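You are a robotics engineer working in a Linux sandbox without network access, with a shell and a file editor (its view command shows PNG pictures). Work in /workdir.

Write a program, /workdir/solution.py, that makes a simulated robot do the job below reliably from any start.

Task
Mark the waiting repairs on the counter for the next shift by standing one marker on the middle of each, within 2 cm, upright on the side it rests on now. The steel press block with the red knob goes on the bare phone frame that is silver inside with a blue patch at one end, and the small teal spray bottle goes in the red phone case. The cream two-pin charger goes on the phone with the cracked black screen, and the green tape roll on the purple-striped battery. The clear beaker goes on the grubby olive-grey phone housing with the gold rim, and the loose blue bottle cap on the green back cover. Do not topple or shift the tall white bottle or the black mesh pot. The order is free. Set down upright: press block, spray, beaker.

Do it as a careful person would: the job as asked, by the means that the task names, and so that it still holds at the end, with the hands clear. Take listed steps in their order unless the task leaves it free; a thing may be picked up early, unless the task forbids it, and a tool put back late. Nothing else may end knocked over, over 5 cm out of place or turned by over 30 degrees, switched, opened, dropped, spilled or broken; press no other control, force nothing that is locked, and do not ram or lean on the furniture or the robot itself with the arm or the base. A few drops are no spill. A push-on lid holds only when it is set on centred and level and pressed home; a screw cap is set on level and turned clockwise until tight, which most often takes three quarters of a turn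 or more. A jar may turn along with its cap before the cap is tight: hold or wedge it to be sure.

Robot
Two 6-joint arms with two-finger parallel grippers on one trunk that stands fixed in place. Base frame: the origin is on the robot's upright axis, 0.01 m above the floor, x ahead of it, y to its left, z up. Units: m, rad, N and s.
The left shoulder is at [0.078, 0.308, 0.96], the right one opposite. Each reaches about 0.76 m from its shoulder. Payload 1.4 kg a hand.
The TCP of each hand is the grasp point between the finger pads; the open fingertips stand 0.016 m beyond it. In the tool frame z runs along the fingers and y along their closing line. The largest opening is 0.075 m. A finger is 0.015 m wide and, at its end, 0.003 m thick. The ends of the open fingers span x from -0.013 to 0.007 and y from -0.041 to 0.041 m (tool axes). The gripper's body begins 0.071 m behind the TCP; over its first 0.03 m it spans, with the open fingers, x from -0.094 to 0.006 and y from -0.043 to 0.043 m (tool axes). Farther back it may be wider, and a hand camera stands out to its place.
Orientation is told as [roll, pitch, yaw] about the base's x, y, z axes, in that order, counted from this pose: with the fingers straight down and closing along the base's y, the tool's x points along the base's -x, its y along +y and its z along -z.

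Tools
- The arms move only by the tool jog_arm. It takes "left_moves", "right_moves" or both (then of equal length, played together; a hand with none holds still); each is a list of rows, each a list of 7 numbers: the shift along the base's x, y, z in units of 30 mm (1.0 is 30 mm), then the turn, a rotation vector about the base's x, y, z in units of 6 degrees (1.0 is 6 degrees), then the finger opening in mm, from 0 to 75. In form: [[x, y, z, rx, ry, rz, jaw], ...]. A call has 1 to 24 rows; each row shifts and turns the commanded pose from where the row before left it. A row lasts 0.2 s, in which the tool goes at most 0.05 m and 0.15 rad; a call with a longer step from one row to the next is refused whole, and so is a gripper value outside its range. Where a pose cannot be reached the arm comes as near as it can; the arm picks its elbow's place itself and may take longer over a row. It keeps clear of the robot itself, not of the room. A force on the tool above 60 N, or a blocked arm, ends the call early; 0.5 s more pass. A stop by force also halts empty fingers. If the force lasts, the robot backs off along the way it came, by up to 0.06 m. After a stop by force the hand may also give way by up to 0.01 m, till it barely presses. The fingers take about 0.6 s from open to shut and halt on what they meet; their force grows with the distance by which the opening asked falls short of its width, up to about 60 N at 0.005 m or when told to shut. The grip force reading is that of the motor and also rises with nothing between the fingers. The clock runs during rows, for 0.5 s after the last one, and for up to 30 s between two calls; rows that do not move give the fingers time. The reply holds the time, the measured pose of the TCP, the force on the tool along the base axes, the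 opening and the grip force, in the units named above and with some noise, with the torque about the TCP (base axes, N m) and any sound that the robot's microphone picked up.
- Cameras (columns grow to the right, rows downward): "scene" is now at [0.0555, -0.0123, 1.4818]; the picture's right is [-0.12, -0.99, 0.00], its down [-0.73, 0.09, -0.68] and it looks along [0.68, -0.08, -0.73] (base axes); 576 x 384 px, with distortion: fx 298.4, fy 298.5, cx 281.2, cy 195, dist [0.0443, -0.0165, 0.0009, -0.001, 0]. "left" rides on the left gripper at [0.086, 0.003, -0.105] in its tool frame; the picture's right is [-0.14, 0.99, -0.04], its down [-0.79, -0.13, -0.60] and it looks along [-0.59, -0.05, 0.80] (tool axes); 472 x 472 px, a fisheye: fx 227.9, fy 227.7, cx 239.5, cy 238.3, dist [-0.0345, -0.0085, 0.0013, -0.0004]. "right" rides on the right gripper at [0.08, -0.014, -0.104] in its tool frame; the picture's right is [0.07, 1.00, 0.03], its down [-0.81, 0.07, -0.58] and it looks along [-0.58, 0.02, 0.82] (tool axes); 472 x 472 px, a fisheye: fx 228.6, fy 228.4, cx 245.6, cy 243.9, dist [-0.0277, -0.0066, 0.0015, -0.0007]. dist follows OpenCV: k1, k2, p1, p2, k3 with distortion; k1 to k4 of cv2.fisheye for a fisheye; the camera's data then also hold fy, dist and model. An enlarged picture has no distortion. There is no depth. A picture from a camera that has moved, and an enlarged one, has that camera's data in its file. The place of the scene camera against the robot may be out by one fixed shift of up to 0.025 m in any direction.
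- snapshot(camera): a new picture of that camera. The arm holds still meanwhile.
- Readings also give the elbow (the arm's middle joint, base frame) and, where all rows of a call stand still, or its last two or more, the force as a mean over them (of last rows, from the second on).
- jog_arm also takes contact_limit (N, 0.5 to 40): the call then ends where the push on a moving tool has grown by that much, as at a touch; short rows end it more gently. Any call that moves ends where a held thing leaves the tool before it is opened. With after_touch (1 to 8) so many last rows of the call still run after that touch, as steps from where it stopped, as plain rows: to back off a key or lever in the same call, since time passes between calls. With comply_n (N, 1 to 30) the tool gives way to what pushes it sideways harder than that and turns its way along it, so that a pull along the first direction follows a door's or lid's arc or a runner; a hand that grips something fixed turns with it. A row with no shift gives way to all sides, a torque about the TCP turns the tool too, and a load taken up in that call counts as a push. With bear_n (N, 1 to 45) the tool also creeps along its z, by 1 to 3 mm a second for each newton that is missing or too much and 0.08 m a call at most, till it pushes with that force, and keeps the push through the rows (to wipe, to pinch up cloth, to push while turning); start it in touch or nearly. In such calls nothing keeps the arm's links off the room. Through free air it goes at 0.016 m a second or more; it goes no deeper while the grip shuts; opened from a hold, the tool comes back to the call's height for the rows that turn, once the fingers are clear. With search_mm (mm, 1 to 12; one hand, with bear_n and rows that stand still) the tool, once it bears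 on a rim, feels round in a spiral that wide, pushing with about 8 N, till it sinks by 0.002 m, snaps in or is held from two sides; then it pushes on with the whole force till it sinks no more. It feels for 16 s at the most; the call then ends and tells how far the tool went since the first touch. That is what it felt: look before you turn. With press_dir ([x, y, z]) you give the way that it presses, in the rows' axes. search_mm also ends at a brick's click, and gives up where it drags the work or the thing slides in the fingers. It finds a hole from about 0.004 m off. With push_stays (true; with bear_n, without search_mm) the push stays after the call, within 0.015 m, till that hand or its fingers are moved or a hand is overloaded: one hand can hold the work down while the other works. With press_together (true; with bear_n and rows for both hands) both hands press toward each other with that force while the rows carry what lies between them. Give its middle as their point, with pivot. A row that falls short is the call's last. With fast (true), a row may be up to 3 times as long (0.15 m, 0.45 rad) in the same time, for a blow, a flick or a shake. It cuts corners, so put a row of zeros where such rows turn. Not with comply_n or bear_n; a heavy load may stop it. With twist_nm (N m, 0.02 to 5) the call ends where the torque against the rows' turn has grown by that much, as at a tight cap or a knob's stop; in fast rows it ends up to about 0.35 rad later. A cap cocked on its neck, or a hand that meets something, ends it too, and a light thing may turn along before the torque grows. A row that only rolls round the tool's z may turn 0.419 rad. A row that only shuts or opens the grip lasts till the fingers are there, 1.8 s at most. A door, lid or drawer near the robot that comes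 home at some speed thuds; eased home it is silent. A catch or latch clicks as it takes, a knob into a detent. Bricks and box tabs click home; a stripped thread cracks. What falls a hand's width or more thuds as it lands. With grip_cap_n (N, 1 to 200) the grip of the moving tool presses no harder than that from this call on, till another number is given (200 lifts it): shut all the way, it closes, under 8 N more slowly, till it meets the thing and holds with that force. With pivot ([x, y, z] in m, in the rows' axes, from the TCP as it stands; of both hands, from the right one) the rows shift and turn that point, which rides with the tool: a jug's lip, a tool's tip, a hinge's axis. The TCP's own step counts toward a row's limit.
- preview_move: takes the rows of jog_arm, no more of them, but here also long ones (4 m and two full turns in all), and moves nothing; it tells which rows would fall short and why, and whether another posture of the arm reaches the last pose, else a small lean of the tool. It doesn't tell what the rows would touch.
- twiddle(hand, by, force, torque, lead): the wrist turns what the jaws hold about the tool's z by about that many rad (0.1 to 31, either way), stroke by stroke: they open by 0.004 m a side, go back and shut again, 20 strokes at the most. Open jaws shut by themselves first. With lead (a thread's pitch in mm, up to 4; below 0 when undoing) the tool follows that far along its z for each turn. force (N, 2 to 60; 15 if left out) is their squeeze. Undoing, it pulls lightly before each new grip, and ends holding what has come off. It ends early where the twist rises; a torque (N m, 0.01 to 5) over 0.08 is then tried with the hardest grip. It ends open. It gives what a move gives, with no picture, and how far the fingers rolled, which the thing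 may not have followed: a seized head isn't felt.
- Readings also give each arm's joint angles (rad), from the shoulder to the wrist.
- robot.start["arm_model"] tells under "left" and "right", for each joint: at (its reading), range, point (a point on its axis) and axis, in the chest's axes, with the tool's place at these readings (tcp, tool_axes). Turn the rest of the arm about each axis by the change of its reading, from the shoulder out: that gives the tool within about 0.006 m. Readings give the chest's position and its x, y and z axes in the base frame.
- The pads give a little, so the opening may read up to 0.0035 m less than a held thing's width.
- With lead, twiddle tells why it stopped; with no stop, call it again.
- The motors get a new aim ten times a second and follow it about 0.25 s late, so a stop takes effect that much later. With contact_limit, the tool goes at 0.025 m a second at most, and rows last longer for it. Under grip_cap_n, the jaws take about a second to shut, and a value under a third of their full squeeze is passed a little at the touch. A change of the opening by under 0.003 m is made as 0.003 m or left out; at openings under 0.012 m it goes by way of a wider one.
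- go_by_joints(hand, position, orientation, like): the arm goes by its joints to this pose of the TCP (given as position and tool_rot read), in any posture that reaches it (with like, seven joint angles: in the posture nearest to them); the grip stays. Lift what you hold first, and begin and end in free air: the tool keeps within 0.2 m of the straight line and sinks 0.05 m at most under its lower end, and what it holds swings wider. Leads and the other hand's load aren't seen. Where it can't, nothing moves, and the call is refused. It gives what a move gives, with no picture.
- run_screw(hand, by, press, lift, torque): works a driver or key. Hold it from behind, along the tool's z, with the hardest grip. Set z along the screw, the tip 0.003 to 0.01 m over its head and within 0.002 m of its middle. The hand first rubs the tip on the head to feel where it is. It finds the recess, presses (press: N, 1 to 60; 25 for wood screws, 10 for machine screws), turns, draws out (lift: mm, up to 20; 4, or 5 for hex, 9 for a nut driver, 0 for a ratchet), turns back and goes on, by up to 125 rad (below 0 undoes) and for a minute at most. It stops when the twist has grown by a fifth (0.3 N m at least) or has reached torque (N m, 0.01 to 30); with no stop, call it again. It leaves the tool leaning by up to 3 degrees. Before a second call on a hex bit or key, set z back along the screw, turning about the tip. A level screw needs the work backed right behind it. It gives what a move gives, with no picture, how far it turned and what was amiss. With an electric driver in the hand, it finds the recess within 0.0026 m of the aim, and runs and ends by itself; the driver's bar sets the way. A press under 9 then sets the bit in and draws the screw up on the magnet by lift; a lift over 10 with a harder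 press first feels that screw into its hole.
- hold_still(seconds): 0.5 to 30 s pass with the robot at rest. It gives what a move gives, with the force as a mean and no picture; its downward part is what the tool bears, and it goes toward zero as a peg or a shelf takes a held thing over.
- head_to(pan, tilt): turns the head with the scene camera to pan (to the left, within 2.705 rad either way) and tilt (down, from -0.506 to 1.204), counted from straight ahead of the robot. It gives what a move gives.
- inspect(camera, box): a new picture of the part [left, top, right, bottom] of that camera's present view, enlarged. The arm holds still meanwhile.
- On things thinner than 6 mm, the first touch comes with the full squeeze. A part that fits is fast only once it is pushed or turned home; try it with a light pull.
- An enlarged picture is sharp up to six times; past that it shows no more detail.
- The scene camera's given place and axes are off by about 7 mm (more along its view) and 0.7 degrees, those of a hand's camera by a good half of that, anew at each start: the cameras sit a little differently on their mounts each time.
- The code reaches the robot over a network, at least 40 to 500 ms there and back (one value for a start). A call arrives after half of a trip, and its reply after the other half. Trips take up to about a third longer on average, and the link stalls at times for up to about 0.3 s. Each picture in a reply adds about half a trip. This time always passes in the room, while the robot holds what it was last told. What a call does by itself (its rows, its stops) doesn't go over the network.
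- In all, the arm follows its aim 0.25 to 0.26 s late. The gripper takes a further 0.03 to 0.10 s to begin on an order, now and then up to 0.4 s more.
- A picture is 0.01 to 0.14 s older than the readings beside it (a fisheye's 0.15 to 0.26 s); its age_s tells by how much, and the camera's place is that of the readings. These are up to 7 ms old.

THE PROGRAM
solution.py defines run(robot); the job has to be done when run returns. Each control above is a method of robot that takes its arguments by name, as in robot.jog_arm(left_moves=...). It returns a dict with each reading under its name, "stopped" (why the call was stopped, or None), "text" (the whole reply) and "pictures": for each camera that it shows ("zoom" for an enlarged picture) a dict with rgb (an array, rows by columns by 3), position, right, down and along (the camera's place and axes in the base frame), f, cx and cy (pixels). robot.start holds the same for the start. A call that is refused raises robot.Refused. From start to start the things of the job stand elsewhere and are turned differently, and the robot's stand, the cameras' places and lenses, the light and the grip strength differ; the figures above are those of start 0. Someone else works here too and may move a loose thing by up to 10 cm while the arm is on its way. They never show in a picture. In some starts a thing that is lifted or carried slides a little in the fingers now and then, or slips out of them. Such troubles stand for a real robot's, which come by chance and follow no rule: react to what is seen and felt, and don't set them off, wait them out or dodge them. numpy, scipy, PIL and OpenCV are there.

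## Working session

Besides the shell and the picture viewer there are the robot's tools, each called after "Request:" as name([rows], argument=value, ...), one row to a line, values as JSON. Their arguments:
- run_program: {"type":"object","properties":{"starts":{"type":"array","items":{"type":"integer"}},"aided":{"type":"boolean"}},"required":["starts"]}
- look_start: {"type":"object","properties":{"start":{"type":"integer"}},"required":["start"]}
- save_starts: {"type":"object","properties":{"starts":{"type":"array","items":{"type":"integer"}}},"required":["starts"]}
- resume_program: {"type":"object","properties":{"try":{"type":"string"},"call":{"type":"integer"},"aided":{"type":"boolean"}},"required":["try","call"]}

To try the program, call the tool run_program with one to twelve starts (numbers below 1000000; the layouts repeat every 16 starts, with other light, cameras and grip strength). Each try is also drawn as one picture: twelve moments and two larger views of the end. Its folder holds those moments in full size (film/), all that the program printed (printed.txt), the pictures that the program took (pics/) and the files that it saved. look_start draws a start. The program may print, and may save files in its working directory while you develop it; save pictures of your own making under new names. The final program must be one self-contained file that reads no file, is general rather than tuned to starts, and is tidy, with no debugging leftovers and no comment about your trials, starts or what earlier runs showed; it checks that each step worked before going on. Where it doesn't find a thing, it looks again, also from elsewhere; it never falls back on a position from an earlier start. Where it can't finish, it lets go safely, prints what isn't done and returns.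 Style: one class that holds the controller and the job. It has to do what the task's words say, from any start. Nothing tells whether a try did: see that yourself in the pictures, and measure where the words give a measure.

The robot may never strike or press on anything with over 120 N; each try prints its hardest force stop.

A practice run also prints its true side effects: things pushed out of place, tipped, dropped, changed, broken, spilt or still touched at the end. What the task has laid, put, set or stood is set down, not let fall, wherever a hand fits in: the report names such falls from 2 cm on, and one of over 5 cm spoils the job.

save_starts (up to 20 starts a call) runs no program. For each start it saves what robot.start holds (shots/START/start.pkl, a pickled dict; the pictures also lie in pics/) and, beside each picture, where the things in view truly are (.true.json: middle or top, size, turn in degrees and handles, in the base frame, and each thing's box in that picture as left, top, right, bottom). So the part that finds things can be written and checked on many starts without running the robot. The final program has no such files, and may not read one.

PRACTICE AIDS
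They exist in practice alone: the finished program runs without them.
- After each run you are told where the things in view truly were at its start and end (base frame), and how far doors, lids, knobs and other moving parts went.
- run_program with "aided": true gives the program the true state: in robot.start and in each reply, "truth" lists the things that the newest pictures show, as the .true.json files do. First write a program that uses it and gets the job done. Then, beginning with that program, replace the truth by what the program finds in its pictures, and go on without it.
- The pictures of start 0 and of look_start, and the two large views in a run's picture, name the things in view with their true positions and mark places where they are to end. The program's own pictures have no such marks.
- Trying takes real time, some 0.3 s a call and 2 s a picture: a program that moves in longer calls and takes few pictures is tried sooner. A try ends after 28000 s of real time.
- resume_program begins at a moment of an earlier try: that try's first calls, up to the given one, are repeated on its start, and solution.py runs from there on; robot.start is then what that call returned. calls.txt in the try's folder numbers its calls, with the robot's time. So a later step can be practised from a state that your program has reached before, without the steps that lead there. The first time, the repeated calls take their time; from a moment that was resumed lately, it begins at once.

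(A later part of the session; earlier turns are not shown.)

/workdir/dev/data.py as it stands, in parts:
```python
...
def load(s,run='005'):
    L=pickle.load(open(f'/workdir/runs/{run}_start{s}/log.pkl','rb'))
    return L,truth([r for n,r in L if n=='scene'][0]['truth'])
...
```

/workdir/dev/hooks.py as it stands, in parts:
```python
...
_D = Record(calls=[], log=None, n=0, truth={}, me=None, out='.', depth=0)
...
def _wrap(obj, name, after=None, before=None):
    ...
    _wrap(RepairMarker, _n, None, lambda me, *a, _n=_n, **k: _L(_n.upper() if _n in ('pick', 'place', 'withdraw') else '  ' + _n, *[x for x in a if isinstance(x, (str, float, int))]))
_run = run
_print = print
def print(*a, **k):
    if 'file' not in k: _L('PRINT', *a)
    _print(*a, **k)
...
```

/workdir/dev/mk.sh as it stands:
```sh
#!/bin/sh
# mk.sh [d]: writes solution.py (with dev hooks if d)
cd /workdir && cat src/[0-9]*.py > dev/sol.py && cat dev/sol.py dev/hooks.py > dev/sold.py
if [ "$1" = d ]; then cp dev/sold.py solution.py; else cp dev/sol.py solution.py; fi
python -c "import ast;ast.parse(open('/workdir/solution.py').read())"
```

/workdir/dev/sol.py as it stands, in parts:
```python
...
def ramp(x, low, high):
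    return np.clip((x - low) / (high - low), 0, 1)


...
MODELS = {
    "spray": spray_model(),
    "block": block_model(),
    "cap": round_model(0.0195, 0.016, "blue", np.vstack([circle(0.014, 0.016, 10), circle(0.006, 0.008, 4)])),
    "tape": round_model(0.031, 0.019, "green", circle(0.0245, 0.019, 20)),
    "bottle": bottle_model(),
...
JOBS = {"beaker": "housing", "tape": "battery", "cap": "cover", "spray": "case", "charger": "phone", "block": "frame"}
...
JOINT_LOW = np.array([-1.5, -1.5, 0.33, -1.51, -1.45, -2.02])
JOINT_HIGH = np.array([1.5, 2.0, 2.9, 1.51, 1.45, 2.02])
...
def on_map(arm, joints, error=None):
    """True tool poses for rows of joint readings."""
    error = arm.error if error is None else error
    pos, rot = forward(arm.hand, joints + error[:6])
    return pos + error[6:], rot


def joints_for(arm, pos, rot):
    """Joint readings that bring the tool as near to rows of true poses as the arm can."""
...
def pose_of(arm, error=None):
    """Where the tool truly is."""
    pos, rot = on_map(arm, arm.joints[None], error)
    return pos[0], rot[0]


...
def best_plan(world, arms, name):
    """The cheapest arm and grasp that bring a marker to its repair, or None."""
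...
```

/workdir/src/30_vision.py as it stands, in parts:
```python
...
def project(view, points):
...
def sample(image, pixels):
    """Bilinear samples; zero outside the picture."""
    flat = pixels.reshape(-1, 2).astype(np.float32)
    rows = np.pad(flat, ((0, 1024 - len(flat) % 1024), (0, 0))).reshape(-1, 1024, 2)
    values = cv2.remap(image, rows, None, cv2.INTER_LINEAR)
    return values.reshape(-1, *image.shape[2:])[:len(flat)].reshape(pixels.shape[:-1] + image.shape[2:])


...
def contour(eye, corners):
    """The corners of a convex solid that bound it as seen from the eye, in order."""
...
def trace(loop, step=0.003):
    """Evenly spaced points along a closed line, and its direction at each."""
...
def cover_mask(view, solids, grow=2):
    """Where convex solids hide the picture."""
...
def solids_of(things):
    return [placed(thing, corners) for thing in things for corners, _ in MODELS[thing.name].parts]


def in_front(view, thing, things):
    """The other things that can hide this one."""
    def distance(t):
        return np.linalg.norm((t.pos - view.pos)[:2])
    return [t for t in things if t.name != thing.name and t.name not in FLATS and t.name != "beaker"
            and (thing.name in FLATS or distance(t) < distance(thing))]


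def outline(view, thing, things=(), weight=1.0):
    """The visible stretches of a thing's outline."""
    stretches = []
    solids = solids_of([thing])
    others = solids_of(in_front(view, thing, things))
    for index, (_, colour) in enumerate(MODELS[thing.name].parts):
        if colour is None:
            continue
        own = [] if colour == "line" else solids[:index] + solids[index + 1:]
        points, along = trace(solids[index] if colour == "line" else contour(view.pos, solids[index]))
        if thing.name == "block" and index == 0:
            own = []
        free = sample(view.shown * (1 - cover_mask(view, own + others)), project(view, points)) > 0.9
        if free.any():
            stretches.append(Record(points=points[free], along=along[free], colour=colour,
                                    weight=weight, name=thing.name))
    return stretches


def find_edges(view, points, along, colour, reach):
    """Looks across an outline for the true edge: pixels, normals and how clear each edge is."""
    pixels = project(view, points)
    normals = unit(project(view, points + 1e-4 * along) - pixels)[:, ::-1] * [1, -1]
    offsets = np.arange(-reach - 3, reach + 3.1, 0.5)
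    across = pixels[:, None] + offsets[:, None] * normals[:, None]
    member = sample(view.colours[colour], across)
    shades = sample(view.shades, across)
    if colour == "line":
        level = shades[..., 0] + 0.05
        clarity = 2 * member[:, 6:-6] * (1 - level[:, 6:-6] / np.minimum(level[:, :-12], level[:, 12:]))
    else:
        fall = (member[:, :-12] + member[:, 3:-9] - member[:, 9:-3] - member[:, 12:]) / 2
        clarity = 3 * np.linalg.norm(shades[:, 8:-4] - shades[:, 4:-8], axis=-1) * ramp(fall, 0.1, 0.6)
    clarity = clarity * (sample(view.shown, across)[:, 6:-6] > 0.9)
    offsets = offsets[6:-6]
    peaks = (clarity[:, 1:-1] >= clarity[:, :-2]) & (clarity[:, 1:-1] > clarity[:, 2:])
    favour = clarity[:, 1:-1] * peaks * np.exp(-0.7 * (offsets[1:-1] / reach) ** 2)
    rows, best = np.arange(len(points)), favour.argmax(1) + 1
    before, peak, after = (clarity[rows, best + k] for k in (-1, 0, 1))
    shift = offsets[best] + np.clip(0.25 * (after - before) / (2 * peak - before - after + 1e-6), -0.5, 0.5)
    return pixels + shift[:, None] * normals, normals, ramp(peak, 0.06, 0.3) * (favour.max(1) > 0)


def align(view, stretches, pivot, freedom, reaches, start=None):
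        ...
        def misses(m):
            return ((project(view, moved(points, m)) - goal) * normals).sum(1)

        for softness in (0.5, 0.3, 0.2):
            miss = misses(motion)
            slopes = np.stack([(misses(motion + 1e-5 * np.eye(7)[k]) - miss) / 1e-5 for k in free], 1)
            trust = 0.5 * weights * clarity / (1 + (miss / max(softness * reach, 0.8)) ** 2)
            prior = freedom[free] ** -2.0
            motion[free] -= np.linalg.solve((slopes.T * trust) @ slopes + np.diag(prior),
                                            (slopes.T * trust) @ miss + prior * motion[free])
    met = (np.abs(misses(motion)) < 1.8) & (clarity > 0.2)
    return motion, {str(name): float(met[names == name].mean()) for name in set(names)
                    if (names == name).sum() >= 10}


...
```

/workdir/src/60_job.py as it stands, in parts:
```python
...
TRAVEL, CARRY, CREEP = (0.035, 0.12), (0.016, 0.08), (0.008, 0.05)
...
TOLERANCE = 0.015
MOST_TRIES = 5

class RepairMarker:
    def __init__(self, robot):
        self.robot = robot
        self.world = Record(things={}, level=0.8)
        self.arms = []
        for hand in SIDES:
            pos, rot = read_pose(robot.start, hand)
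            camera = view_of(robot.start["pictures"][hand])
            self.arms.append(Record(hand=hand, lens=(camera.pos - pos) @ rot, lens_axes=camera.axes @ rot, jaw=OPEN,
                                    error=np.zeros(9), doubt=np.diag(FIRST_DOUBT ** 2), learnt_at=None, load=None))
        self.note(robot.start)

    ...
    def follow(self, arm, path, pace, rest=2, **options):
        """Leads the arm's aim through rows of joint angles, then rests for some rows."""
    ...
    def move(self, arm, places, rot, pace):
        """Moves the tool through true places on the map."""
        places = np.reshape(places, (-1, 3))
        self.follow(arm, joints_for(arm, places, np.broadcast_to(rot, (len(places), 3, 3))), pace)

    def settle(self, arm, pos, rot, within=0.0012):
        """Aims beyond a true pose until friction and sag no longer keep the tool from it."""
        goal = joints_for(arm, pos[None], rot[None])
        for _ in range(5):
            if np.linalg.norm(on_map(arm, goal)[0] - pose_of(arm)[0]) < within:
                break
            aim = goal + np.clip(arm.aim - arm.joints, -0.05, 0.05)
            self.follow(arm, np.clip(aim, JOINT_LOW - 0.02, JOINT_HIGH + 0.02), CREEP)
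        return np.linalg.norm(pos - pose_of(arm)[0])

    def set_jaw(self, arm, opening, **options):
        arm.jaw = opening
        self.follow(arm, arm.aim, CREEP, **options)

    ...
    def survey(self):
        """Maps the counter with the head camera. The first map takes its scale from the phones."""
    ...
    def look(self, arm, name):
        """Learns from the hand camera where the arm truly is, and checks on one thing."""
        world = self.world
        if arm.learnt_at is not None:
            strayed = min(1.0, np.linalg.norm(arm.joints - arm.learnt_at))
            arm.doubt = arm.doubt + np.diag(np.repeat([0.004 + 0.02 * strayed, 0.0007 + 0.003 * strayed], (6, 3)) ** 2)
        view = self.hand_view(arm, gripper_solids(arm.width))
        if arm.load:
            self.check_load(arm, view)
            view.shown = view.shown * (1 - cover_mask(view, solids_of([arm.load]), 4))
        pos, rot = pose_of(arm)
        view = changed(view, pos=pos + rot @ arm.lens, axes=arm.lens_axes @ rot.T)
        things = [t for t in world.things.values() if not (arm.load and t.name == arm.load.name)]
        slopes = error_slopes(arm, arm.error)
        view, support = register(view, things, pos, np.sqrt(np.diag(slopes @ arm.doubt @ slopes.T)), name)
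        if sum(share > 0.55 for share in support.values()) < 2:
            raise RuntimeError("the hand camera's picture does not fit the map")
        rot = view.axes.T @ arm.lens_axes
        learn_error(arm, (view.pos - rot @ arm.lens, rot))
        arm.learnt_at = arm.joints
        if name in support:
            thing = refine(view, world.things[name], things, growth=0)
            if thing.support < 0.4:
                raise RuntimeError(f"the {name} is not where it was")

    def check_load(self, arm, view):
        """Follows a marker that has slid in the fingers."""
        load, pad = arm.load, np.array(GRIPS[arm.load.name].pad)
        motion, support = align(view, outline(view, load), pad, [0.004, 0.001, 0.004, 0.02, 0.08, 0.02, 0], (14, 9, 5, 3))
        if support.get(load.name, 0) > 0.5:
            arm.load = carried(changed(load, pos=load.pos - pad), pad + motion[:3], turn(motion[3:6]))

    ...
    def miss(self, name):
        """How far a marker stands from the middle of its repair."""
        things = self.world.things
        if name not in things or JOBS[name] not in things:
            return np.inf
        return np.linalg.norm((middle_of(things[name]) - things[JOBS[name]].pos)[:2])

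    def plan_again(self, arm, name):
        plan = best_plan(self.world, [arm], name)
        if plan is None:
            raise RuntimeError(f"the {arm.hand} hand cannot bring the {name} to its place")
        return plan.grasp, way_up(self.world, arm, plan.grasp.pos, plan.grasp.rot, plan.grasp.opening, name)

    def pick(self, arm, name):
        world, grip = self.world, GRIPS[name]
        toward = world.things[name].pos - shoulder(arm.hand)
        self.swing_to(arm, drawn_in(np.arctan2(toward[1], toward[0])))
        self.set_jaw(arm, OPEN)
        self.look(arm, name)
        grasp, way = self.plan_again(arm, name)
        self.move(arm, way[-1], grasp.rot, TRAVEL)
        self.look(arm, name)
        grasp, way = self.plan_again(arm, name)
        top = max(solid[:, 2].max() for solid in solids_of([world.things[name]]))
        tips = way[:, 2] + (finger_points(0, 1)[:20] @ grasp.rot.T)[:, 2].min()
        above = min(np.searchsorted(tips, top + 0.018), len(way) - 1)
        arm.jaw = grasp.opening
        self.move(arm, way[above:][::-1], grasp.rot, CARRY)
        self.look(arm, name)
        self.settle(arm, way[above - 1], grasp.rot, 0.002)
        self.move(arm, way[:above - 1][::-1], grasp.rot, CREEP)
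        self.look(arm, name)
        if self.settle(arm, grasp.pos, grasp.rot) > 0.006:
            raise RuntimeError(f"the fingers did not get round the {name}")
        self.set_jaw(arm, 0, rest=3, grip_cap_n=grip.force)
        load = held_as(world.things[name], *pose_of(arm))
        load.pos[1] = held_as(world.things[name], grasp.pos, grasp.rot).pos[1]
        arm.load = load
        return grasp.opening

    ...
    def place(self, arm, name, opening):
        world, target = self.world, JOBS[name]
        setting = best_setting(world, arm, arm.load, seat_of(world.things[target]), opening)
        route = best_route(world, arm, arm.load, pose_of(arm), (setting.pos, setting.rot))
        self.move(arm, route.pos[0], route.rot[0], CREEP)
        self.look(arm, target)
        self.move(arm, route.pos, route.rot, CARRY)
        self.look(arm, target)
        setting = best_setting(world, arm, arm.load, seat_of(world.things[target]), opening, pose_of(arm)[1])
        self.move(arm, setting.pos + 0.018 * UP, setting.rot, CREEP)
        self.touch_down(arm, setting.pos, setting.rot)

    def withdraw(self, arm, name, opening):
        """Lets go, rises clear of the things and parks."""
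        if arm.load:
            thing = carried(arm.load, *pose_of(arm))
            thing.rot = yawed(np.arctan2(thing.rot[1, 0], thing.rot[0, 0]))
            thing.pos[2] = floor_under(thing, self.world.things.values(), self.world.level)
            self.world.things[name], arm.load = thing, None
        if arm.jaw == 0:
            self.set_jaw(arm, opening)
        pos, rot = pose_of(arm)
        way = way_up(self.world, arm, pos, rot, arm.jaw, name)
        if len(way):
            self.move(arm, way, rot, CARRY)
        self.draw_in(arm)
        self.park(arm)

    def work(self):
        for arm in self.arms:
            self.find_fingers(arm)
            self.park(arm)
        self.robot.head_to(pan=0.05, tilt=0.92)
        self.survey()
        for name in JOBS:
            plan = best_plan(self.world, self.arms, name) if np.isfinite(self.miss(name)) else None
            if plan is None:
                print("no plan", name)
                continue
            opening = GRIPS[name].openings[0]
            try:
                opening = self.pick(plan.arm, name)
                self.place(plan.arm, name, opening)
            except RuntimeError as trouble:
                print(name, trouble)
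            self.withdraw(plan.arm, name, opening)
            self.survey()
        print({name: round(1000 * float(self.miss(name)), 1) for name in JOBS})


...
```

View /workdir/dev/v.png

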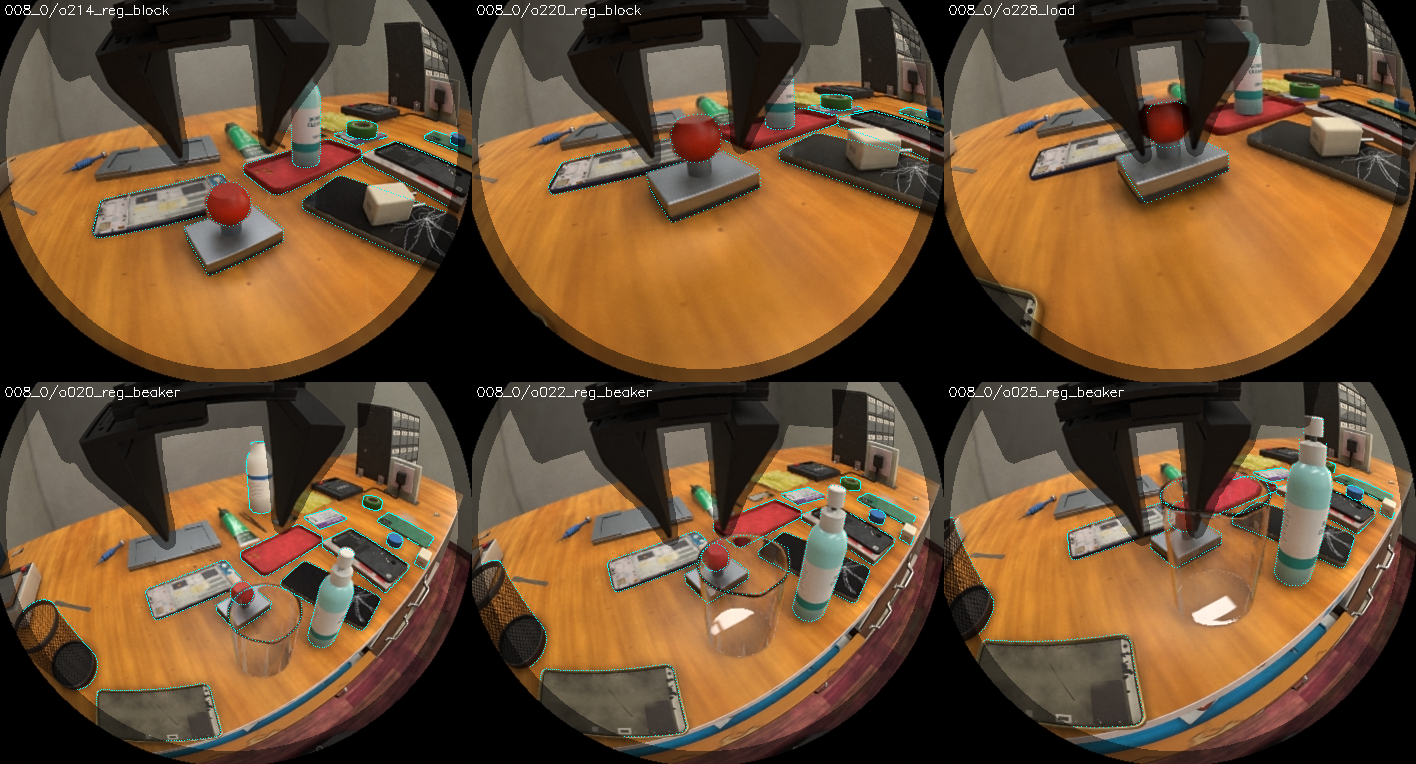

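```bash
cd /workdir && python - <<'E'
import re
p='src/30_vision.py';s=open(p).read()
old=s[s.index('def outline('):s.index('def find_edges')]
new='''def outline(view, thing, things=(), weight=1.0):
    """The visible stretches of a thing's outline. Against another thing, any edge will do."""
    stretches = []
    solids = solids_of([thing])
    others = solids_of(in_front(view, thing, things))
    backdrop = cover_mask(view, solids_of([t for t in things if t.name not in (thing.name, "beaker")]), 0)
    for index, (_, colour) in enumerate(MODELS[thing.name].parts):
        if colour is None:
            continue
        own = [] if colour == "line" else solids[:index] + solids[index + 1:]
        points, along = trace(solids[index] if colour == "line" else contour(view.pos, solids[index]))
        if thing.name == "block" and index == 0:
            own = []
        pixels = project(view, points)
        free = sample(view.shown * (1 - cover_mask(view, own + others)), pixels) > 0.9
        backed = (sample(backdrop, pixels) > 0.9) & (colour != "line")
        for chosen, kind in ((free & ~backed, colour), (free & backed, "any")):
            if chosen.any():
                stretches.append(Record(points=points[chosen], along=along[chosen], colour=kind,
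                                        weight=weight, name=thing.name))
    return stretches


'''
s=s.replace(old,new)
s=s.replace('''    member = sample(view.colours[colour], across)
    shades = sample(view.shades, across)
    if colour == "line":
        level = shades[..., 0] + 0.05
        clarity = 2 * member[:, 6:-6] * (1 - level[:, 6:-6] / np.minimum(level[:, :-12], level[:, 12:]))
    else:
        fall = (member[:, :-12] + member[:, 3:-9] - member[:, 9:-3] - member[:, 12:]) / 2
        clarity = 3 * np.linalg.norm(shades[:, 8:-4] - shades[:, 4:-8], axis=-1) * ramp(fall, 0.1, 0.6)
''','''    shades = sample(view.shades, across)
    clarity = 3 * np.linalg.norm(shades[:, 8:-4] - shades[:, 4:-8], axis=-1)
    if colour == "line":
        member, level = sample(view.colours[colour], across), shades[..., 0] + 0.05
        clarity = 2 * member[:, 6:-6] * (1 - level[:, 6:-6] / np.minimum(level[:, :-12], level[:, 12:]))
    elif colour != "any":
        member = sample(view.colours[colour], across)
        clarity *= ramp((member[:, :-12] + member[:, 3:-9] - member[:, 9:-3] - member[:, 12:]) / 2, 0.1, 0.6)
''')
s=s.replace('''    met = (np.abs(misses(motion)) < 1.8) & (clarity > 0.2)
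''','''    leeway = np.maximum(1.8, 0.0014 * view.focal[0] / np.linalg.norm(points - view.pos, axis=1))
    met = (np.abs(misses(motion)) < leeway) & (clarity > 0.2)
''')
open(p,'w').write(s)

p='src/60_job.py';s=open(p).read()
s=s.replace('learnt_at=None, load=None))','learnt_at=None, load=None, sag=0))')
s=s.replace("self.follow(arm, joints_for(arm, places,","self.follow(arm, arm.sag + joints_for(arm, places,")
old=s[s.index('    def settle('):s.index('    def set_jaw')]
s=s.replace(old,'''    def settle(self, arm, pos, rot, within=0.0012):
        """Aims beyond a true pose until friction and sag no longer keep the tool from it."""
        goal = joints_for(arm, pos[None], rot[None])[0]
        for _ in range(7):
            if np.linalg.norm((on_map(arm, goal[None])[0] - pose_of(arm)[0]) * [1, 1, 0.7]) < within:
                break
            lead, lack = arm.aim - arm.joints, goal - arm.joints
            lead = lead + lack * np.where((lead - arm.sag) * lack < 0, 1.5, 0.7)
            self.follow(arm, np.clip(goal + np.clip(lead - lack, -0.07, 0.07), JOINT_LOW - 0.02, JOINT_HIGH + 0.02), CREEP)
        return np.linalg.norm(pos - pose_of(arm)[0])

''')
s=s.replace('''        self.move(arm, route.pos[0], route.rot[0], CREEP)
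''','''        self.move(arm, route.pos[0], route.rot[0], CREEP)
        self.settle(arm, route.pos[0], route.rot[0], 0.004)
        arm.sag = 0.6 * (arm.aim - arm.joints)
''')
s=s.replace("self.world.things[name], arm.load = thing, None","self.world.things[name], arm.load, arm.sag = thing, None, 0")
s=s.replace("self.settle(arm, way[above - 1], grasp.rot, 0.002)","self.settle(arm, way[above - 1], grasp.rot, 0.003)")
s=s.replace("if thing.support < 0.4:","if thing.support < 0.35:")
old=s[s.index('        self.survey()\n        for name in JOBS'):s.index('        print({name')]
s=s.replace(old,'''        tries = dict.fromkeys(JOBS, 0)
        while True:
            self.survey()
            plan = self.next_plan([name for name in JOBS if tries[name] < MOST_TRIES])
            if plan is None:
                break
            tries[plan.name] += 1
            opening = plan.grasp.opening
            try:
                opening = self.pick(plan.arm, plan.name)
                self.place(plan.arm, plan.name, opening)
            except RuntimeError as trouble:
                print(plan.name, str(trouble)[:150])
            self.withdraw(plan.arm, plan.name, opening)
''')
s=s.replace('''    def plan_again(''','''    def next_plan(self, names):
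        """The first easy move of a marker that is not in its place yet, else the easiest."""
        plans = []
        for name in names:
            plan = best_plan(self.world, self.arms, name) if TOLERANCE < self.miss(name) < np.inf else None
            if plan and plan.cost < 8:
                return plan
            plans += [plan] if plan else []
        return min(plans, key=lambda p: p.cost, default=None)

    def plan_again(''')
s=s.replace('MOST_TRIES = 5','MOST_TRIES = 3')
s=s.replace('''[0.004, 0.001, 0.004, 0.02, 0.08, 0.02, 0], (14, 9, 5, 3))''','''[0.004, 0.001, 0.004, 0.02, 0.01 if load.name == "beaker" else 0.06, 0.02, 0], (12, 8, 5, 4))''')
open(p,'w').write(s)

p='dev/hooks.py';s=open(p).read()
s=s.replace("_run = run\n","""for _n in ('look', 'survey'):
    _wrap(RepairMarker, _n, None, lambda me, *a, _n=_n, **k: _pk.dump(('state', _n, (len(_D.calls), {k: v for k, v in vars(me).items() if k != 'robot'}, a, k)), _D.rec))
_wrap(RepairMarker, 'follow', lambda r, me, arm, *a, **k: _pk.dump(('lag', arm.hand, (arm.aim, arm.joints, arm.load and arm.load.name)), _D.rec))
_run = run
""")
open(p,'w').write(s)
E
sh dev/mk.sh d
```

```text
(no output)
```

Request:
run_program(starts=[1,2,3,4,5,6,7,8], aided=true)

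```text
start 1: the program crashed; ended at 29 s after 18 calls; force stops 0; side effects: none; picture: runs/009_start1/film.png
truly, at the start (base frame, m): display press block middle [0.616, 0.128, 0.825], turned -103.0 degrees; blue phone frame middle [0.709, 0.13, 0.803], turned 8.0 degrees; water bottle cap middle [0.587, -0.264, 0.808], turned -64.0 degrees; phone back cover middle [0.604, -0.365, 0.803], turned -82.0 degrees; insulating tape middle [0.737, -0.383, 0.809], turned 74.0 degrees; purple-striped phone battery middle [0.761, -0.215, 0.802], turned 0.0 degrees; phone charger middle [0.533, -0.27, 0.812], turned -91.0 degrees; cracked phone middle [0.579, -0.066, 0.804], turned -91.0 degrees; screen cleaner spray middle [0.567, 0.021, 0.861], turned 31.0 degrees; phone case middle [0.722, -0.06, 0.805], turned 5.0 degrees; lab beaker middle [0.523, 0.172, 0.847], turned -115.0 degrees; old phone housing middle [0.541, 0.315, 0.803], turned -96.0 degrees; distilled water bottle middle [0.897, -0.107, 0.887], turned -47.0 degrees; pen pot middle [0.782, 0.349, 0.85], turned 153.0 degrees; square brass spacer middle [0.163, 0.587, 0.802], turned -7.0 degrees; display flex cable middle [0.234, 0.638, 0.8], turned -87.0 degrees
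truly, at the end (base frame, m): display press block middle [0.616, 0.128, 0.825], turned -103.0 degrees; blue phone frame middle [0.709, 0.13, 0.803], turned 8.0 degrees; water bottle cap middle [0.587, -0.264, 0.808], turned -64.0 degrees; phone back cover middle [0.604, -0.365, 0.803], turned -82.0 degrees; insulating tape middle [0.737, -0.383, 0.809], turned 74.0 degrees; purple-striped phone battery middle [0.761, -0.215, 0.802], turned 0.0 degrees; phone charger middle [0.533, -0.27, 0.812], turned -91.0 degrees; cracked phone middle [0.579, -0.066, 0.804], turned -91.0 degrees; screen cleaner spray middle [0.567, 0.021, 0.861], turned 31.0 degrees; phone case middle [0.722, -0.06, 0.805], turned 5.0 degrees; lab beaker middle [0.523, 0.172, 0.847], turned -115.0 degrees; old phone housing middle [0.541, 0.315, 0.803], turned -96.0 degrees; distilled water bottle middle [0.897, -0.107, 0.887], turned -47.0 degrees; pen pot middle [0.782, 0.349, 0.85], turned 153.0 degrees; spray button middle [0.567, 0.021, 0.935], slid to -0.0 (shut 0.0, open 0.005); cream-backed phone display middle [0.551, 0.14, 0.71], turned -63.0 degrees
truly, parts that move: spray button slides from 0 (shut) to 5 (open) mm: -0 at the start, -0 to -0 on the way, -0 at the end
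beaker the beaker is not where it was
Traceback (most recent call last):
  File "solution.py", line 1255, in run
    try: _run(_Tap(robot))
         ~~~~^^^^^^^^^^^^^
  File "solution.py", line 1163, in run
    RepairMarker(robot).work()
    ~~~~~~~~~~~~~~~~~~~~~~~~^^
  File "solution.py", line 1210, in g
    r = f(*a, **k)
  File "solution.py", line 1158, in work
    self.withdraw(plan.arm, plan.name, opening)
    ~~~~~~~~~~~~~^^^^^^^^^^^^^^^^^^^^^^^^^^^^^^
  File "solution.py", line 1210, in g
    r = f(*a, **k)
  File "solution.py", line 1134, in withdraw
    way = way_up(self.world, arm, pos, rot, arm.jaw, name)
  File "solution.py", line 885, in way_up
    cost, short, _ = pose_cost(world, arm, way, np.tile(rot, (len(way), 1, 1)), opening, name,
                     ~~~~~~~~~^^^^^^^^^^^^^^^^^^^^^^^^^^^^^^^^^^^^^^^^^^^^^^^^^^^^^^^^^^^^^^^^
  File "solution.py", line 758, in pose_cost
    joints = joints_for(arm, pos, rot)
  File "solution.py", line 599, in joints_for
    if np.abs(joints - wanted).max() < 1e-3:
       ~~~~~~~~~~~~~~~~~~~~~~~~~~~^^
ValueError: zero-size array to reduction operation maximum which has no identity

start 2: the program ran to its end; ended at 416 s after 244 calls; force stops 0; side effects: none; picture: runs/009_start2/film.png
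truly, at the start (base frame, m): display press block middle [0.552, 0.171, 0.83], turned -166.0 degrees; blue phone frame middle [0.661, 0.164, 0.809], turned -5.0 degrees; water bottle cap middle [0.502, -0.212, 0.813], turned -97.0 degrees; phone back cover middle [0.497, -0.298, 0.808], turned -87.0 degrees; insulating tape middle [0.641, -0.271, 0.815], turned -112.0 degrees; purple-striped phone battery middle [0.674, -0.167, 0.808], turned -2.0 degrees; phone charger middle [0.434, -0.201, 0.817], turned -110.0 degrees; cracked phone middle [0.506, 0.001, 0.81], turned -97.0 degrees; screen cleaner spray middle [0.474, 0.11, 0.867], turned 6.0 degrees; phone case middle [0.644, -0.014, 0.81], turned -2.0 degrees; lab beaker middle [0.44, 0.188, 0.853], turned 9.0 degrees; old phone housing middle [0.505, 0.368, 0.809], turned -152.0 degrees; distilled water bottle middle [0.836, -0.057, 0.893], turned -111.0 degrees; pen pot middle [0.637, 0.304, 0.857], turned -54.0 degrees; phone back cover middle [0.507, -0.114, 0.82], turned 85.0 degrees; flat display box middle [0.511, -0.11, 0.811], turned -94.0 degrees
truly, at the end (base frame, m): display press block middle [0.667, 0.163, 0.836], turned -156.0 degrees; blue phone frame middle [0.661, 0.164, 0.809], turned -5.0 degrees; water bottle cap middle [0.497, -0.297, 0.819], turned -92.0 degrees; phone back cover middle [0.497, -0.298, 0.808], turned -87.0 degrees; insulating tape middle [0.675, -0.166, 0.82], turned -101.0 degrees; purple-striped phone battery middle [0.675, -0.167, 0.808], turned -2.0 degrees; phone charger middle [0.501, 0.002, 0.826], turned -162.0 degrees; cracked phone middle [0.506, 0.001, 0.81], turned -97.0 degrees; screen cleaner spray middle [0.649, -0.01, 0.868], turned -11.0 degrees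; phone case middle [0.644, -0.014, 0.81], turned -2.0 degrees; lab beaker middle [0.509, 0.365, 0.856], turned 23.0 degrees; old phone housing middle [0.509, 0.37, 0.809], turned -151.0 degrees; distilled water bottle middle [0.836, -0.057, 0.893], turned -111.0 degrees; pen pot middle [0.637, 0.304, 0.857], turned -54.0 degrees; display flex cable middle [0.217, 0.728, 0.806], turned -92.0 degrees; bubble wrap sheet middle [0.29, 0.757, 0.806], its own corners [[0.191, 0.825, 0.806], [0.188, 0.695, 0.806], [0.388, 0.69, 0.806], [0.391, 0.819, 0.806]], 100% lying open
truly, parts that move: spray button slides from 0 (shut) to 5 (open) mm: -0 at the start, -0 to -0 on the way, -0 at the end; drawer lock turns from 0 (shut) to 90 (open) degrees: -0 at the start, -0 to -0 on the way, -0 at the end; charger power button slides from 0 (shut) to 3 (open) mm: -0 at the start, -0 to -0 on the way, -0 at the end; top drawer slides from 0 (shut) to 320 (open) mm: 0 at the start, 0 to 0 on the way, 0 at the end; tweezer arm turns from 0 (shut) to 4 (open) degrees: -0 at the start, -0 to -0 on the way, -0 at the end
{'beaker': 5.6, 'tape': 1.9, 'cap': 1.1, 'spray': 5.3, 'charger': 3.7, 'block': 4.6}

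start 3: the program ran to its end; ended at 471 s after 247 calls; force stops 0; side effects: none; picture: runs/009_start3/film.png
truly, at the start (base frame, m): display press block middle [0.556, 0.13, 0.835], turned 160.0 degrees; blue phone frame middle [0.672, 0.13, 0.814], turned -7.0 degrees; water bottle cap middle [0.486, -0.243, 0.818], turned -149.0 degrees; phone back cover middle [0.472, -0.328, 0.813], turned -98.0 degrees; insulating tape middle [0.613, -0.323, 0.819], turned 114.0 degrees; purple-striped phone battery middle [0.65, -0.207, 0.812], turned 160.0 degrees; phone charger middle [0.386, -0.268, 0.822], turned -83.0 degrees; cracked phone middle [0.503, -0.028, 0.814], turned -103.0 degrees; screen cleaner spray middle [0.458, 0.065, 0.871], turned -55.0 degrees; phone case middle [0.647, -0.055, 0.815], turned -6.0 degrees; lab beaker middle [0.462, 0.159, 0.857], turned -87.0 degrees; old phone housing middle [0.533, 0.308, 0.813], turned 100.0 degrees; distilled water bottle middle [0.86, -0.142, 0.897], turned -90.0 degrees; pen pot middle [0.788, 0.321, 0.859], turned 116.0 degrees; phone back cover middle [0.504, -0.145, 0.824], turned 81.0 degrees; flat display box middle [0.508, -0.141, 0.815], turned -98.0 degrees
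truly, at the end (base frame, m): display press block middle [0.67, 0.13, 0.84], turned 166.0 degrees; blue phone frame middle [0.672, 0.13, 0.814], turned -7.0 degrees; water bottle cap middle [0.474, -0.327, 0.824], turned -166.0 degrees; phone back cover middle [0.472, -0.328, 0.813], turned -98.0 degrees; insulating tape middle [0.647, -0.21, 0.824], turned 143.0 degrees; purple-striped phone battery middle [0.65, -0.207, 0.812], turned 160.0 degrees; phone charger middle [0.502, -0.031, 0.83], turned -126.0 degrees; cracked phone middle [0.503, -0.028, 0.814], turned -103.0 degrees; screen cleaner spray middle [0.652, -0.054, 0.873], turned -73.0 degrees; phone case middle [0.647, -0.055, 0.815], turned -6.0 degrees; lab beaker middle [0.534, 0.312, 0.86], turned -24.0 degrees; old phone housing middle [0.533, 0.309, 0.813], turned 100.0 degrees; distilled water bottle middle [0.86, -0.142, 0.897], turned -90.0 degrees; pen pot middle [0.788, 0.321, 0.859], turned 116.0 degrees; square brass spacer middle [0.201, 0.678, 0.812], turned -16.0 degrees; charging board middle [0.186, 0.706, 0.811], turned -36.0 degrees
truly, parts that move: spray button slides from 0 (shut) to 5 (open) mm: -0 at the start, -0 to -0 on the way, -0 at the end; drawer lock turns from 0 (shut) to 90 (open) degrees: -0 at the start, -0 to -0 on the way, -0 at the end; charger power button slides from 0 (shut) to 3 (open) mm: -0 at the start, -0 to -0 on the way, -0 at the end; top drawer slides from 0 (shut) to 320 (open) mm: 0 at the start, 0 to 0 on the way, 0 at the end; pull-out work tray slides from 0 (shut) to 318 (open) mm: 0 at the start, 0 to 0 on the way, 0 at the end
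{'beaker': 3.3, 'tape': 4.1, 'cap': 2.5, 'spray': 4.6, 'charger': 1.4, 'block': 2.2}

start 4: the program ran to its end; ended at 523 s after 314 calls; force stops 0; side effects: none; picture: runs/009_start4/film.png
truly, at the start (base frame, m): display press block middle [0.573, 0.249, 0.825], turned -67.0 degrees; blue phone frame middle [0.707, 0.247, 0.803], turned 3.0 degrees; water bottle cap middle [0.578, -0.16, 0.808], turned -49.0 degrees; phone back cover middle [0.595, -0.26, 0.803], turned -91.0 degrees; insulating tape middle [0.744, -0.22, 0.809], turned 28.0 degrees; purple-striped phone battery middle [0.738, -0.097, 0.802], turned 6.0 degrees; phone charger middle [0.516, -0.165, 0.812], turned -79.0 degrees; cracked phone middle [0.562, 0.053, 0.804], turned -76.0 degrees; screen cleaner spray middle [0.492, 0.114, 0.861], turned -9.0 degrees; phone case middle [0.708, 0.044, 0.805], turned 5.0 degrees; lab beaker middle [0.493, 0.208, 0.847], turned 86.0 degrees; old phone housing middle [0.489, 0.382, 0.803], turned 43.0 degrees; distilled water bottle middle [0.942, 0.006, 0.887], turned -138.0 degrees; pen pot middle [0.753, 0.481, 0.85], turned -67.0 degrees; square brass spacer middle [0.131, 0.68, 0.802], turned -5.0 degrees; spray button middle [0.492, 0.114, 0.935], slid to -0.0 (shut 0.0, open 0.005)
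truly, at the end (base frame, m): display press block middle [0.707, 0.247, 0.828], turned -83.0 degrees; blue phone frame middle [0.708, 0.246, 0.803], turned 3.0 degrees; water bottle cap middle [0.599, -0.26, 0.814], turned -55.0 degrees; phone back cover middle [0.595, -0.26, 0.803], turned -91.0 degrees; insulating tape middle [0.741, -0.096, 0.814], turned 61.0 degrees; purple-striped phone battery middle [0.738, -0.097, 0.802], turned 6.0 degrees; phone charger middle [0.558, 0.051, 0.82], turned -150.0 degrees; cracked phone middle [0.562, 0.053, 0.804], turned -76.0 degrees; screen cleaner spray middle [0.711, 0.045, 0.862], turned -3.0 degrees; phone case middle [0.708, 0.044, 0.804], turned 5.0 degrees; lab beaker middle [0.495, 0.381, 0.85], turned 100.0 degrees; old phone housing middle [0.491, 0.384, 0.803], turned 43.0 degrees; distilled water bottle middle [0.942, 0.006, 0.887], turned -138.0 degrees; pen pot middle [0.753, 0.481, 0.85], turned -67.0 degrees; crumpled clear wrapper middle [0.096, 0.723, 0.806], its own corners [[0.026, 0.763, 0.807], [0.079, 0.711, 0.825], [0.166, 0.685, 0.807], [0.115, 0.735, 0.827]], 80% lying open; display flex cable middle [0.201, 0.733, 0.8], turned -85.0 degrees
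truly, parts that move: spray button slides from 0 (shut) to 5 (open) mm: -0 at the start, -0 to -0 on the way, -0 at the end; drawer lock turns from 0 (shut) to 90 (open) degrees: -0 at the start, -0 to -0 on the way, -0 at the end; charger power button slides from 0 (shut) to 3 (open) mm: -0 at the start, -0 to -0 on the way, -0 at the end; pull-out work tray slides from 0 (shut) to 318 (open) mm: 0 at the start, 0 to 0 on the way, 0 at the end
beaker the beaker is not where it was
{'beaker': 4.4, 'tape': 3.0, 'cap': 4.9, 'spray': 1.5, 'charger': 1.1, 'block': 5.3}

start 5: the program did not end by itself; ended at 59 s after 36 calls; force stops 0; side effects: none; picture: runs/009_start5/film.png
truly, at the start (base frame, m): display press block middle [0.616, 0.144, 0.827], turned 101.0 degrees; blue phone frame middle [0.746, 0.185, 0.806], turned -10.0 degrees; water bottle cap middle [0.532, -0.206, 0.81], turned -65.0 degrees; phone back cover middle [0.534, -0.29, 0.805], turned -77.0 degrees; insulating tape middle [0.693, -0.314, 0.812], turned -89.0 degrees; purple-striped phone battery middle [0.715, -0.19, 0.805], turned 86.0 degrees; phone charger middle [0.451, -0.238, 0.814], turned -112.0 degrees; cracked phone middle [0.559, -0.004, 0.806], turned -100.0 degrees; screen cleaner spray middle [0.518, 0.099, 0.864], turned 142.0 degrees; phone case middle [0.701, -0.033, 0.807], turned 2.0 degrees; lab beaker middle [0.53, 0.171, 0.85], turned -175.0 degrees; old phone housing middle [0.59, 0.328, 0.806], turned -4.0 degrees; distilled water bottle middle [0.851, -0.085, 0.89], turned -169.0 degrees; pen pot middle [0.809, 0.428, 0.85], turned -64.0 degrees; square brass spacer middle [0.264, 0.709, 0.805], turned -16.0 degrees; spray button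 middle [0.518, 0.099, 0.937], slid to -0.0 (shut 0.0, open 0.005)
truly, at the end (base frame, m): display press block middle [0.616, 0.144, 0.827], turned 101.0 degrees; blue phone frame middle [0.746, 0.185, 0.806], turned -10.0 degrees; water bottle cap middle [0.532, -0.206, 0.81], turned -65.0 degrees; phone back cover middle [0.534, -0.29, 0.805], turned -77.0 degrees; insulating tape middle [0.693, -0.314, 0.812], turned -89.0 degrees; purple-striped phone battery middle [0.715, -0.19, 0.805], turned 86.0 degrees; phone charger middle [0.451, -0.238, 0.814], turned -112.0 degrees; cracked phone middle [0.559, -0.004, 0.806], turned -100.0 degrees; screen cleaner spray middle [0.518, 0.099, 0.864], turned 142.0 degrees; phone case middle [0.701, -0.033, 0.807], turned 2.0 degrees; lab beaker middle [0.54, 0.2, 0.85], turned -176.0 degrees; old phone housing middle [0.59, 0.328, 0.806], turned -4.0 degrees; distilled water bottle middle [0.851, -0.085, 0.89], turned -169.0 degrees; pen pot middle [0.809, 0.428, 0.85], turned -64.0 degrees; spray button middle [0.518, 0.099, 0.937], slid to -0.0 (shut 0.0, open 0.005); cream-backed phone display middle [0.574, 0.204, 0.712], turned -73.0 degrees
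truly, parts that move: spray button slides from 0 (shut) to 5 (open) mm: -0 at the start, -0 to -0 on the way, -0 at the end
beaker the beaker is not where it was

start 6: the program ran to its end; ended at 534 s after 254 calls; force stops 0; side effects: none; picture: runs/009_start6/film.png
truly, at the start (base frame, m): display press block middle [0.564, 0.169, 0.827], turned 135.0 degrees; blue phone frame middle [0.657, 0.159, 0.806], turned 13.0 degrees; water bottle cap middle [0.498, -0.209, 0.81], turned -64.0 degrees; phone back cover middle [0.512, -0.308, 0.805], turned -90.0 degrees; insulating tape middle [0.653, -0.341, 0.812], turned 153.0 degrees; purple-striped phone battery middle [0.676, -0.172, 0.805], turned 1.0 degrees; phone charger middle [0.439, -0.212, 0.814], turned -79.0 degrees; cracked phone middle [0.519, -0.016, 0.806], turned -95.0 degrees; screen cleaner spray middle [0.492, 0.07, 0.864], turned -88.0 degrees; phone case middle [0.656, -0.027, 0.807], turned -2.0 degrees; lab beaker middle [0.466, 0.156, 0.85], turned -90.0 degrees; old phone housing middle [0.555, 0.382, 0.806], turned -107.0 degrees; distilled water bottle middle [0.853, -0.072, 0.89], turned -96.0 degrees; pen pot middle [0.782, 0.425, 0.85], turned -15.0 degrees; phone back cover middle [0.518, -0.124, 0.817], turned 84.0 degrees; flat display box middle [0.522, -0.12, 0.808], turned -95.0 degrees
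truly, at the end (base frame, m): display press block middle [0.656, 0.16, 0.835], turned 137.0 degrees; blue phone frame middle [0.657, 0.159, 0.806], turned 13.0 degrees; water bottle cap middle [0.516, -0.308, 0.816], turned -75.0 degrees; phone back cover middle [0.512, -0.308, 0.805], turned -90.0 degrees; insulating tape middle [0.674, -0.172, 0.816], turned 166.0 degrees; purple-striped phone battery middle [0.676, -0.172, 0.805], turned 1.0 degrees; phone charger middle [0.514, -0.016, 0.823], turned -168.0 degrees; cracked phone middle [0.519, -0.016, 0.806], turned -95.0 degrees; screen cleaner spray middle [0.66, -0.026, 0.865], turned -106.0 degrees; phone case middle [0.656, -0.027, 0.807], turned -2.0 degrees; lab beaker middle [0.558, 0.383, 0.855], turned -28.0 degrees; old phone housing middle [0.555, 0.382, 0.806], turned -107.0 degrees; distilled water bottle middle [0.853, -0.072, 0.89], turned -96.0 degrees; pen pot middle [0.782, 0.425, 0.85], turned -15.0 degrees; bubble wrap sheet middle [0.326, 0.753, 0.803], its own corners [[0.23, 0.824, 0.803], [0.222, 0.694, 0.803], [0.422, 0.683, 0.803], [0.429, 0.813, 0.803]], 100% lying open; drawer key middle [0.458, -0.446, 0.803], turned -67.0 degrees
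truly, parts that move: spray button slides from 0 (shut) to 5 (open) mm: -0 at the start, -0 to -0 on the way, -0 at the end; drawer lock turns from 0 (shut) to 90 (open) degrees: -0 at the start, -0 to -0 on the way, -0 at the end; pull-out work tray slides from 0 (shut) to 318 (open) mm: 0 at the start, 0 to 0 on the way, 0 at the end
{'beaker': 4.6, 'tape': 1.3, 'cap': 4.8, 'spray': 3.9, 'charger': 1.4, 'block': 1.6}

start 7: the program ran to its end; ended at 487 s after 256 calls; force stops 0; side effects: none; picture: runs/009_start7/film.png
truly, at the start (base frame, m): display press block middle [0.538, 0.243, 0.825], turned 66.0 degrees; blue phone frame middle [0.638, 0.267, 0.804], turned 14.0 degrees; water bottle cap middle [0.536, -0.129, 0.808], turned -62.0 degrees; phone back cover middle [0.551, -0.215, 0.803], turned -80.0 degrees; insulating tape middle [0.7, -0.248, 0.809], turned 155.0 degrees; purple-striped phone battery middle [0.7, -0.06, 0.802], turned 19.0 degrees; phone charger middle [0.463, -0.134, 0.812], turned -93.0 degrees; cracked phone middle [0.518, 0.08, 0.804], turned -92.0 degrees; screen cleaner spray middle [0.479, 0.16, 0.861], turned -118.0 degrees; phone case middle [0.662, 0.082, 0.805], turned 5.0 degrees; lab beaker middle [0.435, 0.225, 0.847], turned 27.0 degrees; old phone housing middle [0.462, 0.465, 0.803], turned -36.0 degrees; distilled water bottle middle [0.805, 0.047, 0.887], turned -2.0 degrees; pen pot middle [0.699, 0.5, 0.848], turned -78.0 degrees; spray button middle [0.479, 0.16, 0.935], slid to -0.0 (shut 0.0, open 0.005); phone back cover middle [0.539, -0.034, 0.814], turned 92.0 degrees
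truly, at the end (base frame, m): display press block middle [0.639, 0.268, 0.832], turned 72.0 degrees; blue phone frame middle [0.636, 0.267, 0.804], turned 13.0 degrees; water bottle cap middle [0.552, -0.215, 0.814], turned -56.0 degrees; phone back cover middle [0.551, -0.215, 0.803], turned -80.0 degrees; insulating tape middle [0.692, -0.065, 0.814], turned -176.0 degrees; purple-striped phone battery middle [0.7, -0.06, 0.802], turned 19.0 degrees; phone charger middle [0.515, 0.08, 0.82], turned -144.0 degrees; cracked phone middle [0.518, 0.08, 0.804], turned -92.0 degrees; screen cleaner spray middle [0.666, 0.081, 0.863], turned -112.0 degrees; phone case middle [0.662, 0.082, 0.805], turned 5.0 degrees; lab beaker middle [0.462, 0.463, 0.85], turned 51.0 degrees; old phone housing middle [0.462, 0.464, 0.803], turned -36.0 degrees; distilled water bottle middle [0.805, 0.047, 0.887], turned -2.0 degrees; pen pot middle [0.699, 0.5, 0.848], turned -78.0 degrees; bubble wrap sheet middle [0.216, 0.804, 0.8], its own corners [[0.111, 0.859, 0.8], [0.123, 0.73, 0.8], [0.322, 0.749, 0.8], [0.31, 0.878, 0.8]], 100% lying open; dusting brush middle [0.467, 0.547, 0.713], turned -149.0 degrees
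truly, parts that move: spray button slides from 0 (shut) to 5 (open) mm: -0 at the start, -0 to -0 on the way, -0 at the end; drawer lock turns from 0 (shut) to 90 (open) degrees: -0 at the start, -0 to -0 on the way, -0 at the end; pull-out work tray slides from 0 (shut) to 318 (open) mm: 0 at the start, 0 to 0 on the way, 0 at the end
{'beaker': 1.9, 'tape': 8.2, 'cap': 2.0, 'spray': 4.2, 'charger': 2.7, 'block': 4.4}

start 8: the program ran to its end; ended at 510 s after 273 calls; force stops 0; side effects: none; picture: runs/009_start8/film.png
truly, at the start (base frame, m): display press block middle [0.529, 0.171, 0.823], turned -162.0 degrees; blue phone frame middle [0.629, 0.173, 0.802], turned 12.0 degrees; water bottle cap middle [0.507, -0.21, 0.806], turned -92.0 degrees; phone back cover middle [0.519, -0.296, 0.801], turned -95.0 degrees; insulating tape middle [0.668, -0.295, 0.807], turned 88.0 degrees; purple-striped phone battery middle [0.661, -0.161, 0.8], turned -171.0 degrees; phone charger middle [0.408, -0.226, 0.81], turned -95.0 degrees; cracked phone middle [0.496, -0.004, 0.802], turned -84.0 degrees; screen cleaner spray middle [0.478, 0.068, 0.859], turned 116.0 degrees; phone case middle [0.641, -0.009, 0.803], turned 12.0 degrees; lab beaker middle [0.417, 0.16, 0.845], turned 7.0 degrees; old phone housing middle [0.427, 0.347, 0.801], turned -180.0 degrees; distilled water bottle middle [0.816, -0.033, 0.885], turned -84.0 degrees; pen pot middle [0.673, 0.406, 0.846], turned 9.0 degrees; camera module middle [0.468, -0.142, 0.813], turned -15.0 degrees; spray button middle [0.478, 0.068, 0.933], slid to -0.0 (shut 0.0, open 0.005)
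truly, at the end (base frame, m): display press block middle [0.623, 0.182, 0.828], turned -170.0 degrees; blue phone frame middle [0.629, 0.173, 0.802], turned 12.0 degrees; water bottle cap middle [0.519, -0.296, 0.812], turned -122.0 degrees; phone back cover middle [0.519, -0.296, 0.801], turned -95.0 degrees; insulating tape middle [0.663, -0.162, 0.812], turned 111.0 degrees; purple-striped phone battery middle [0.662, -0.161, 0.8], turned -171.0 degrees; phone charger middle [0.49, -0.005, 0.818], turned -163.0 degrees; cracked phone middle [0.496, -0.004, 0.802], turned -84.0 degrees; screen cleaner spray middle [0.643, -0.008, 0.861], turned 104.0 degrees; phone case middle [0.641, -0.009, 0.803], turned 12.0 degrees; lab beaker middle [0.423, 0.349, 0.848], turned 20.0 degrees; old phone housing middle [0.426, 0.347, 0.801], turned -180.0 degrees; distilled water bottle middle [0.816, -0.033, 0.885], turned -84.0 degrees; pen pot middle [0.673, 0.406, 0.846], turned 9.0 degrees; bubble wrap sheet middle [0.193, 0.718, 0.798], its own corners [[0.087, 0.773, 0.798], [0.1, 0.644, 0.798], [0.299, 0.663, 0.798], [0.286, 0.792, 0.798]], 100% lying open; dusting brush middle [0.444, 0.462, 0.711], turned -149.0 degrees
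truly, parts that move: spray button slides from 0 (shut) to 5 (open) mm: -0 at the start, -0 to -0 on the way, -0 at the end; drawer lock turns from 0 (shut) to 90 (open) degrees: -0 at the start, -0 to -0 on the way, -0 at the end; pull-out work tray slides from 0 (shut) to 318 (open) mm: 0 at the start, 0 to 0 on the way, 0 at the end
beaker the beaker is not where it was
{'beaker': 2.9, 'tape': 1.5, 'cap': 0.1, 'spray': 1.5, 'charger': 1.9, 'block': 7.0}
```

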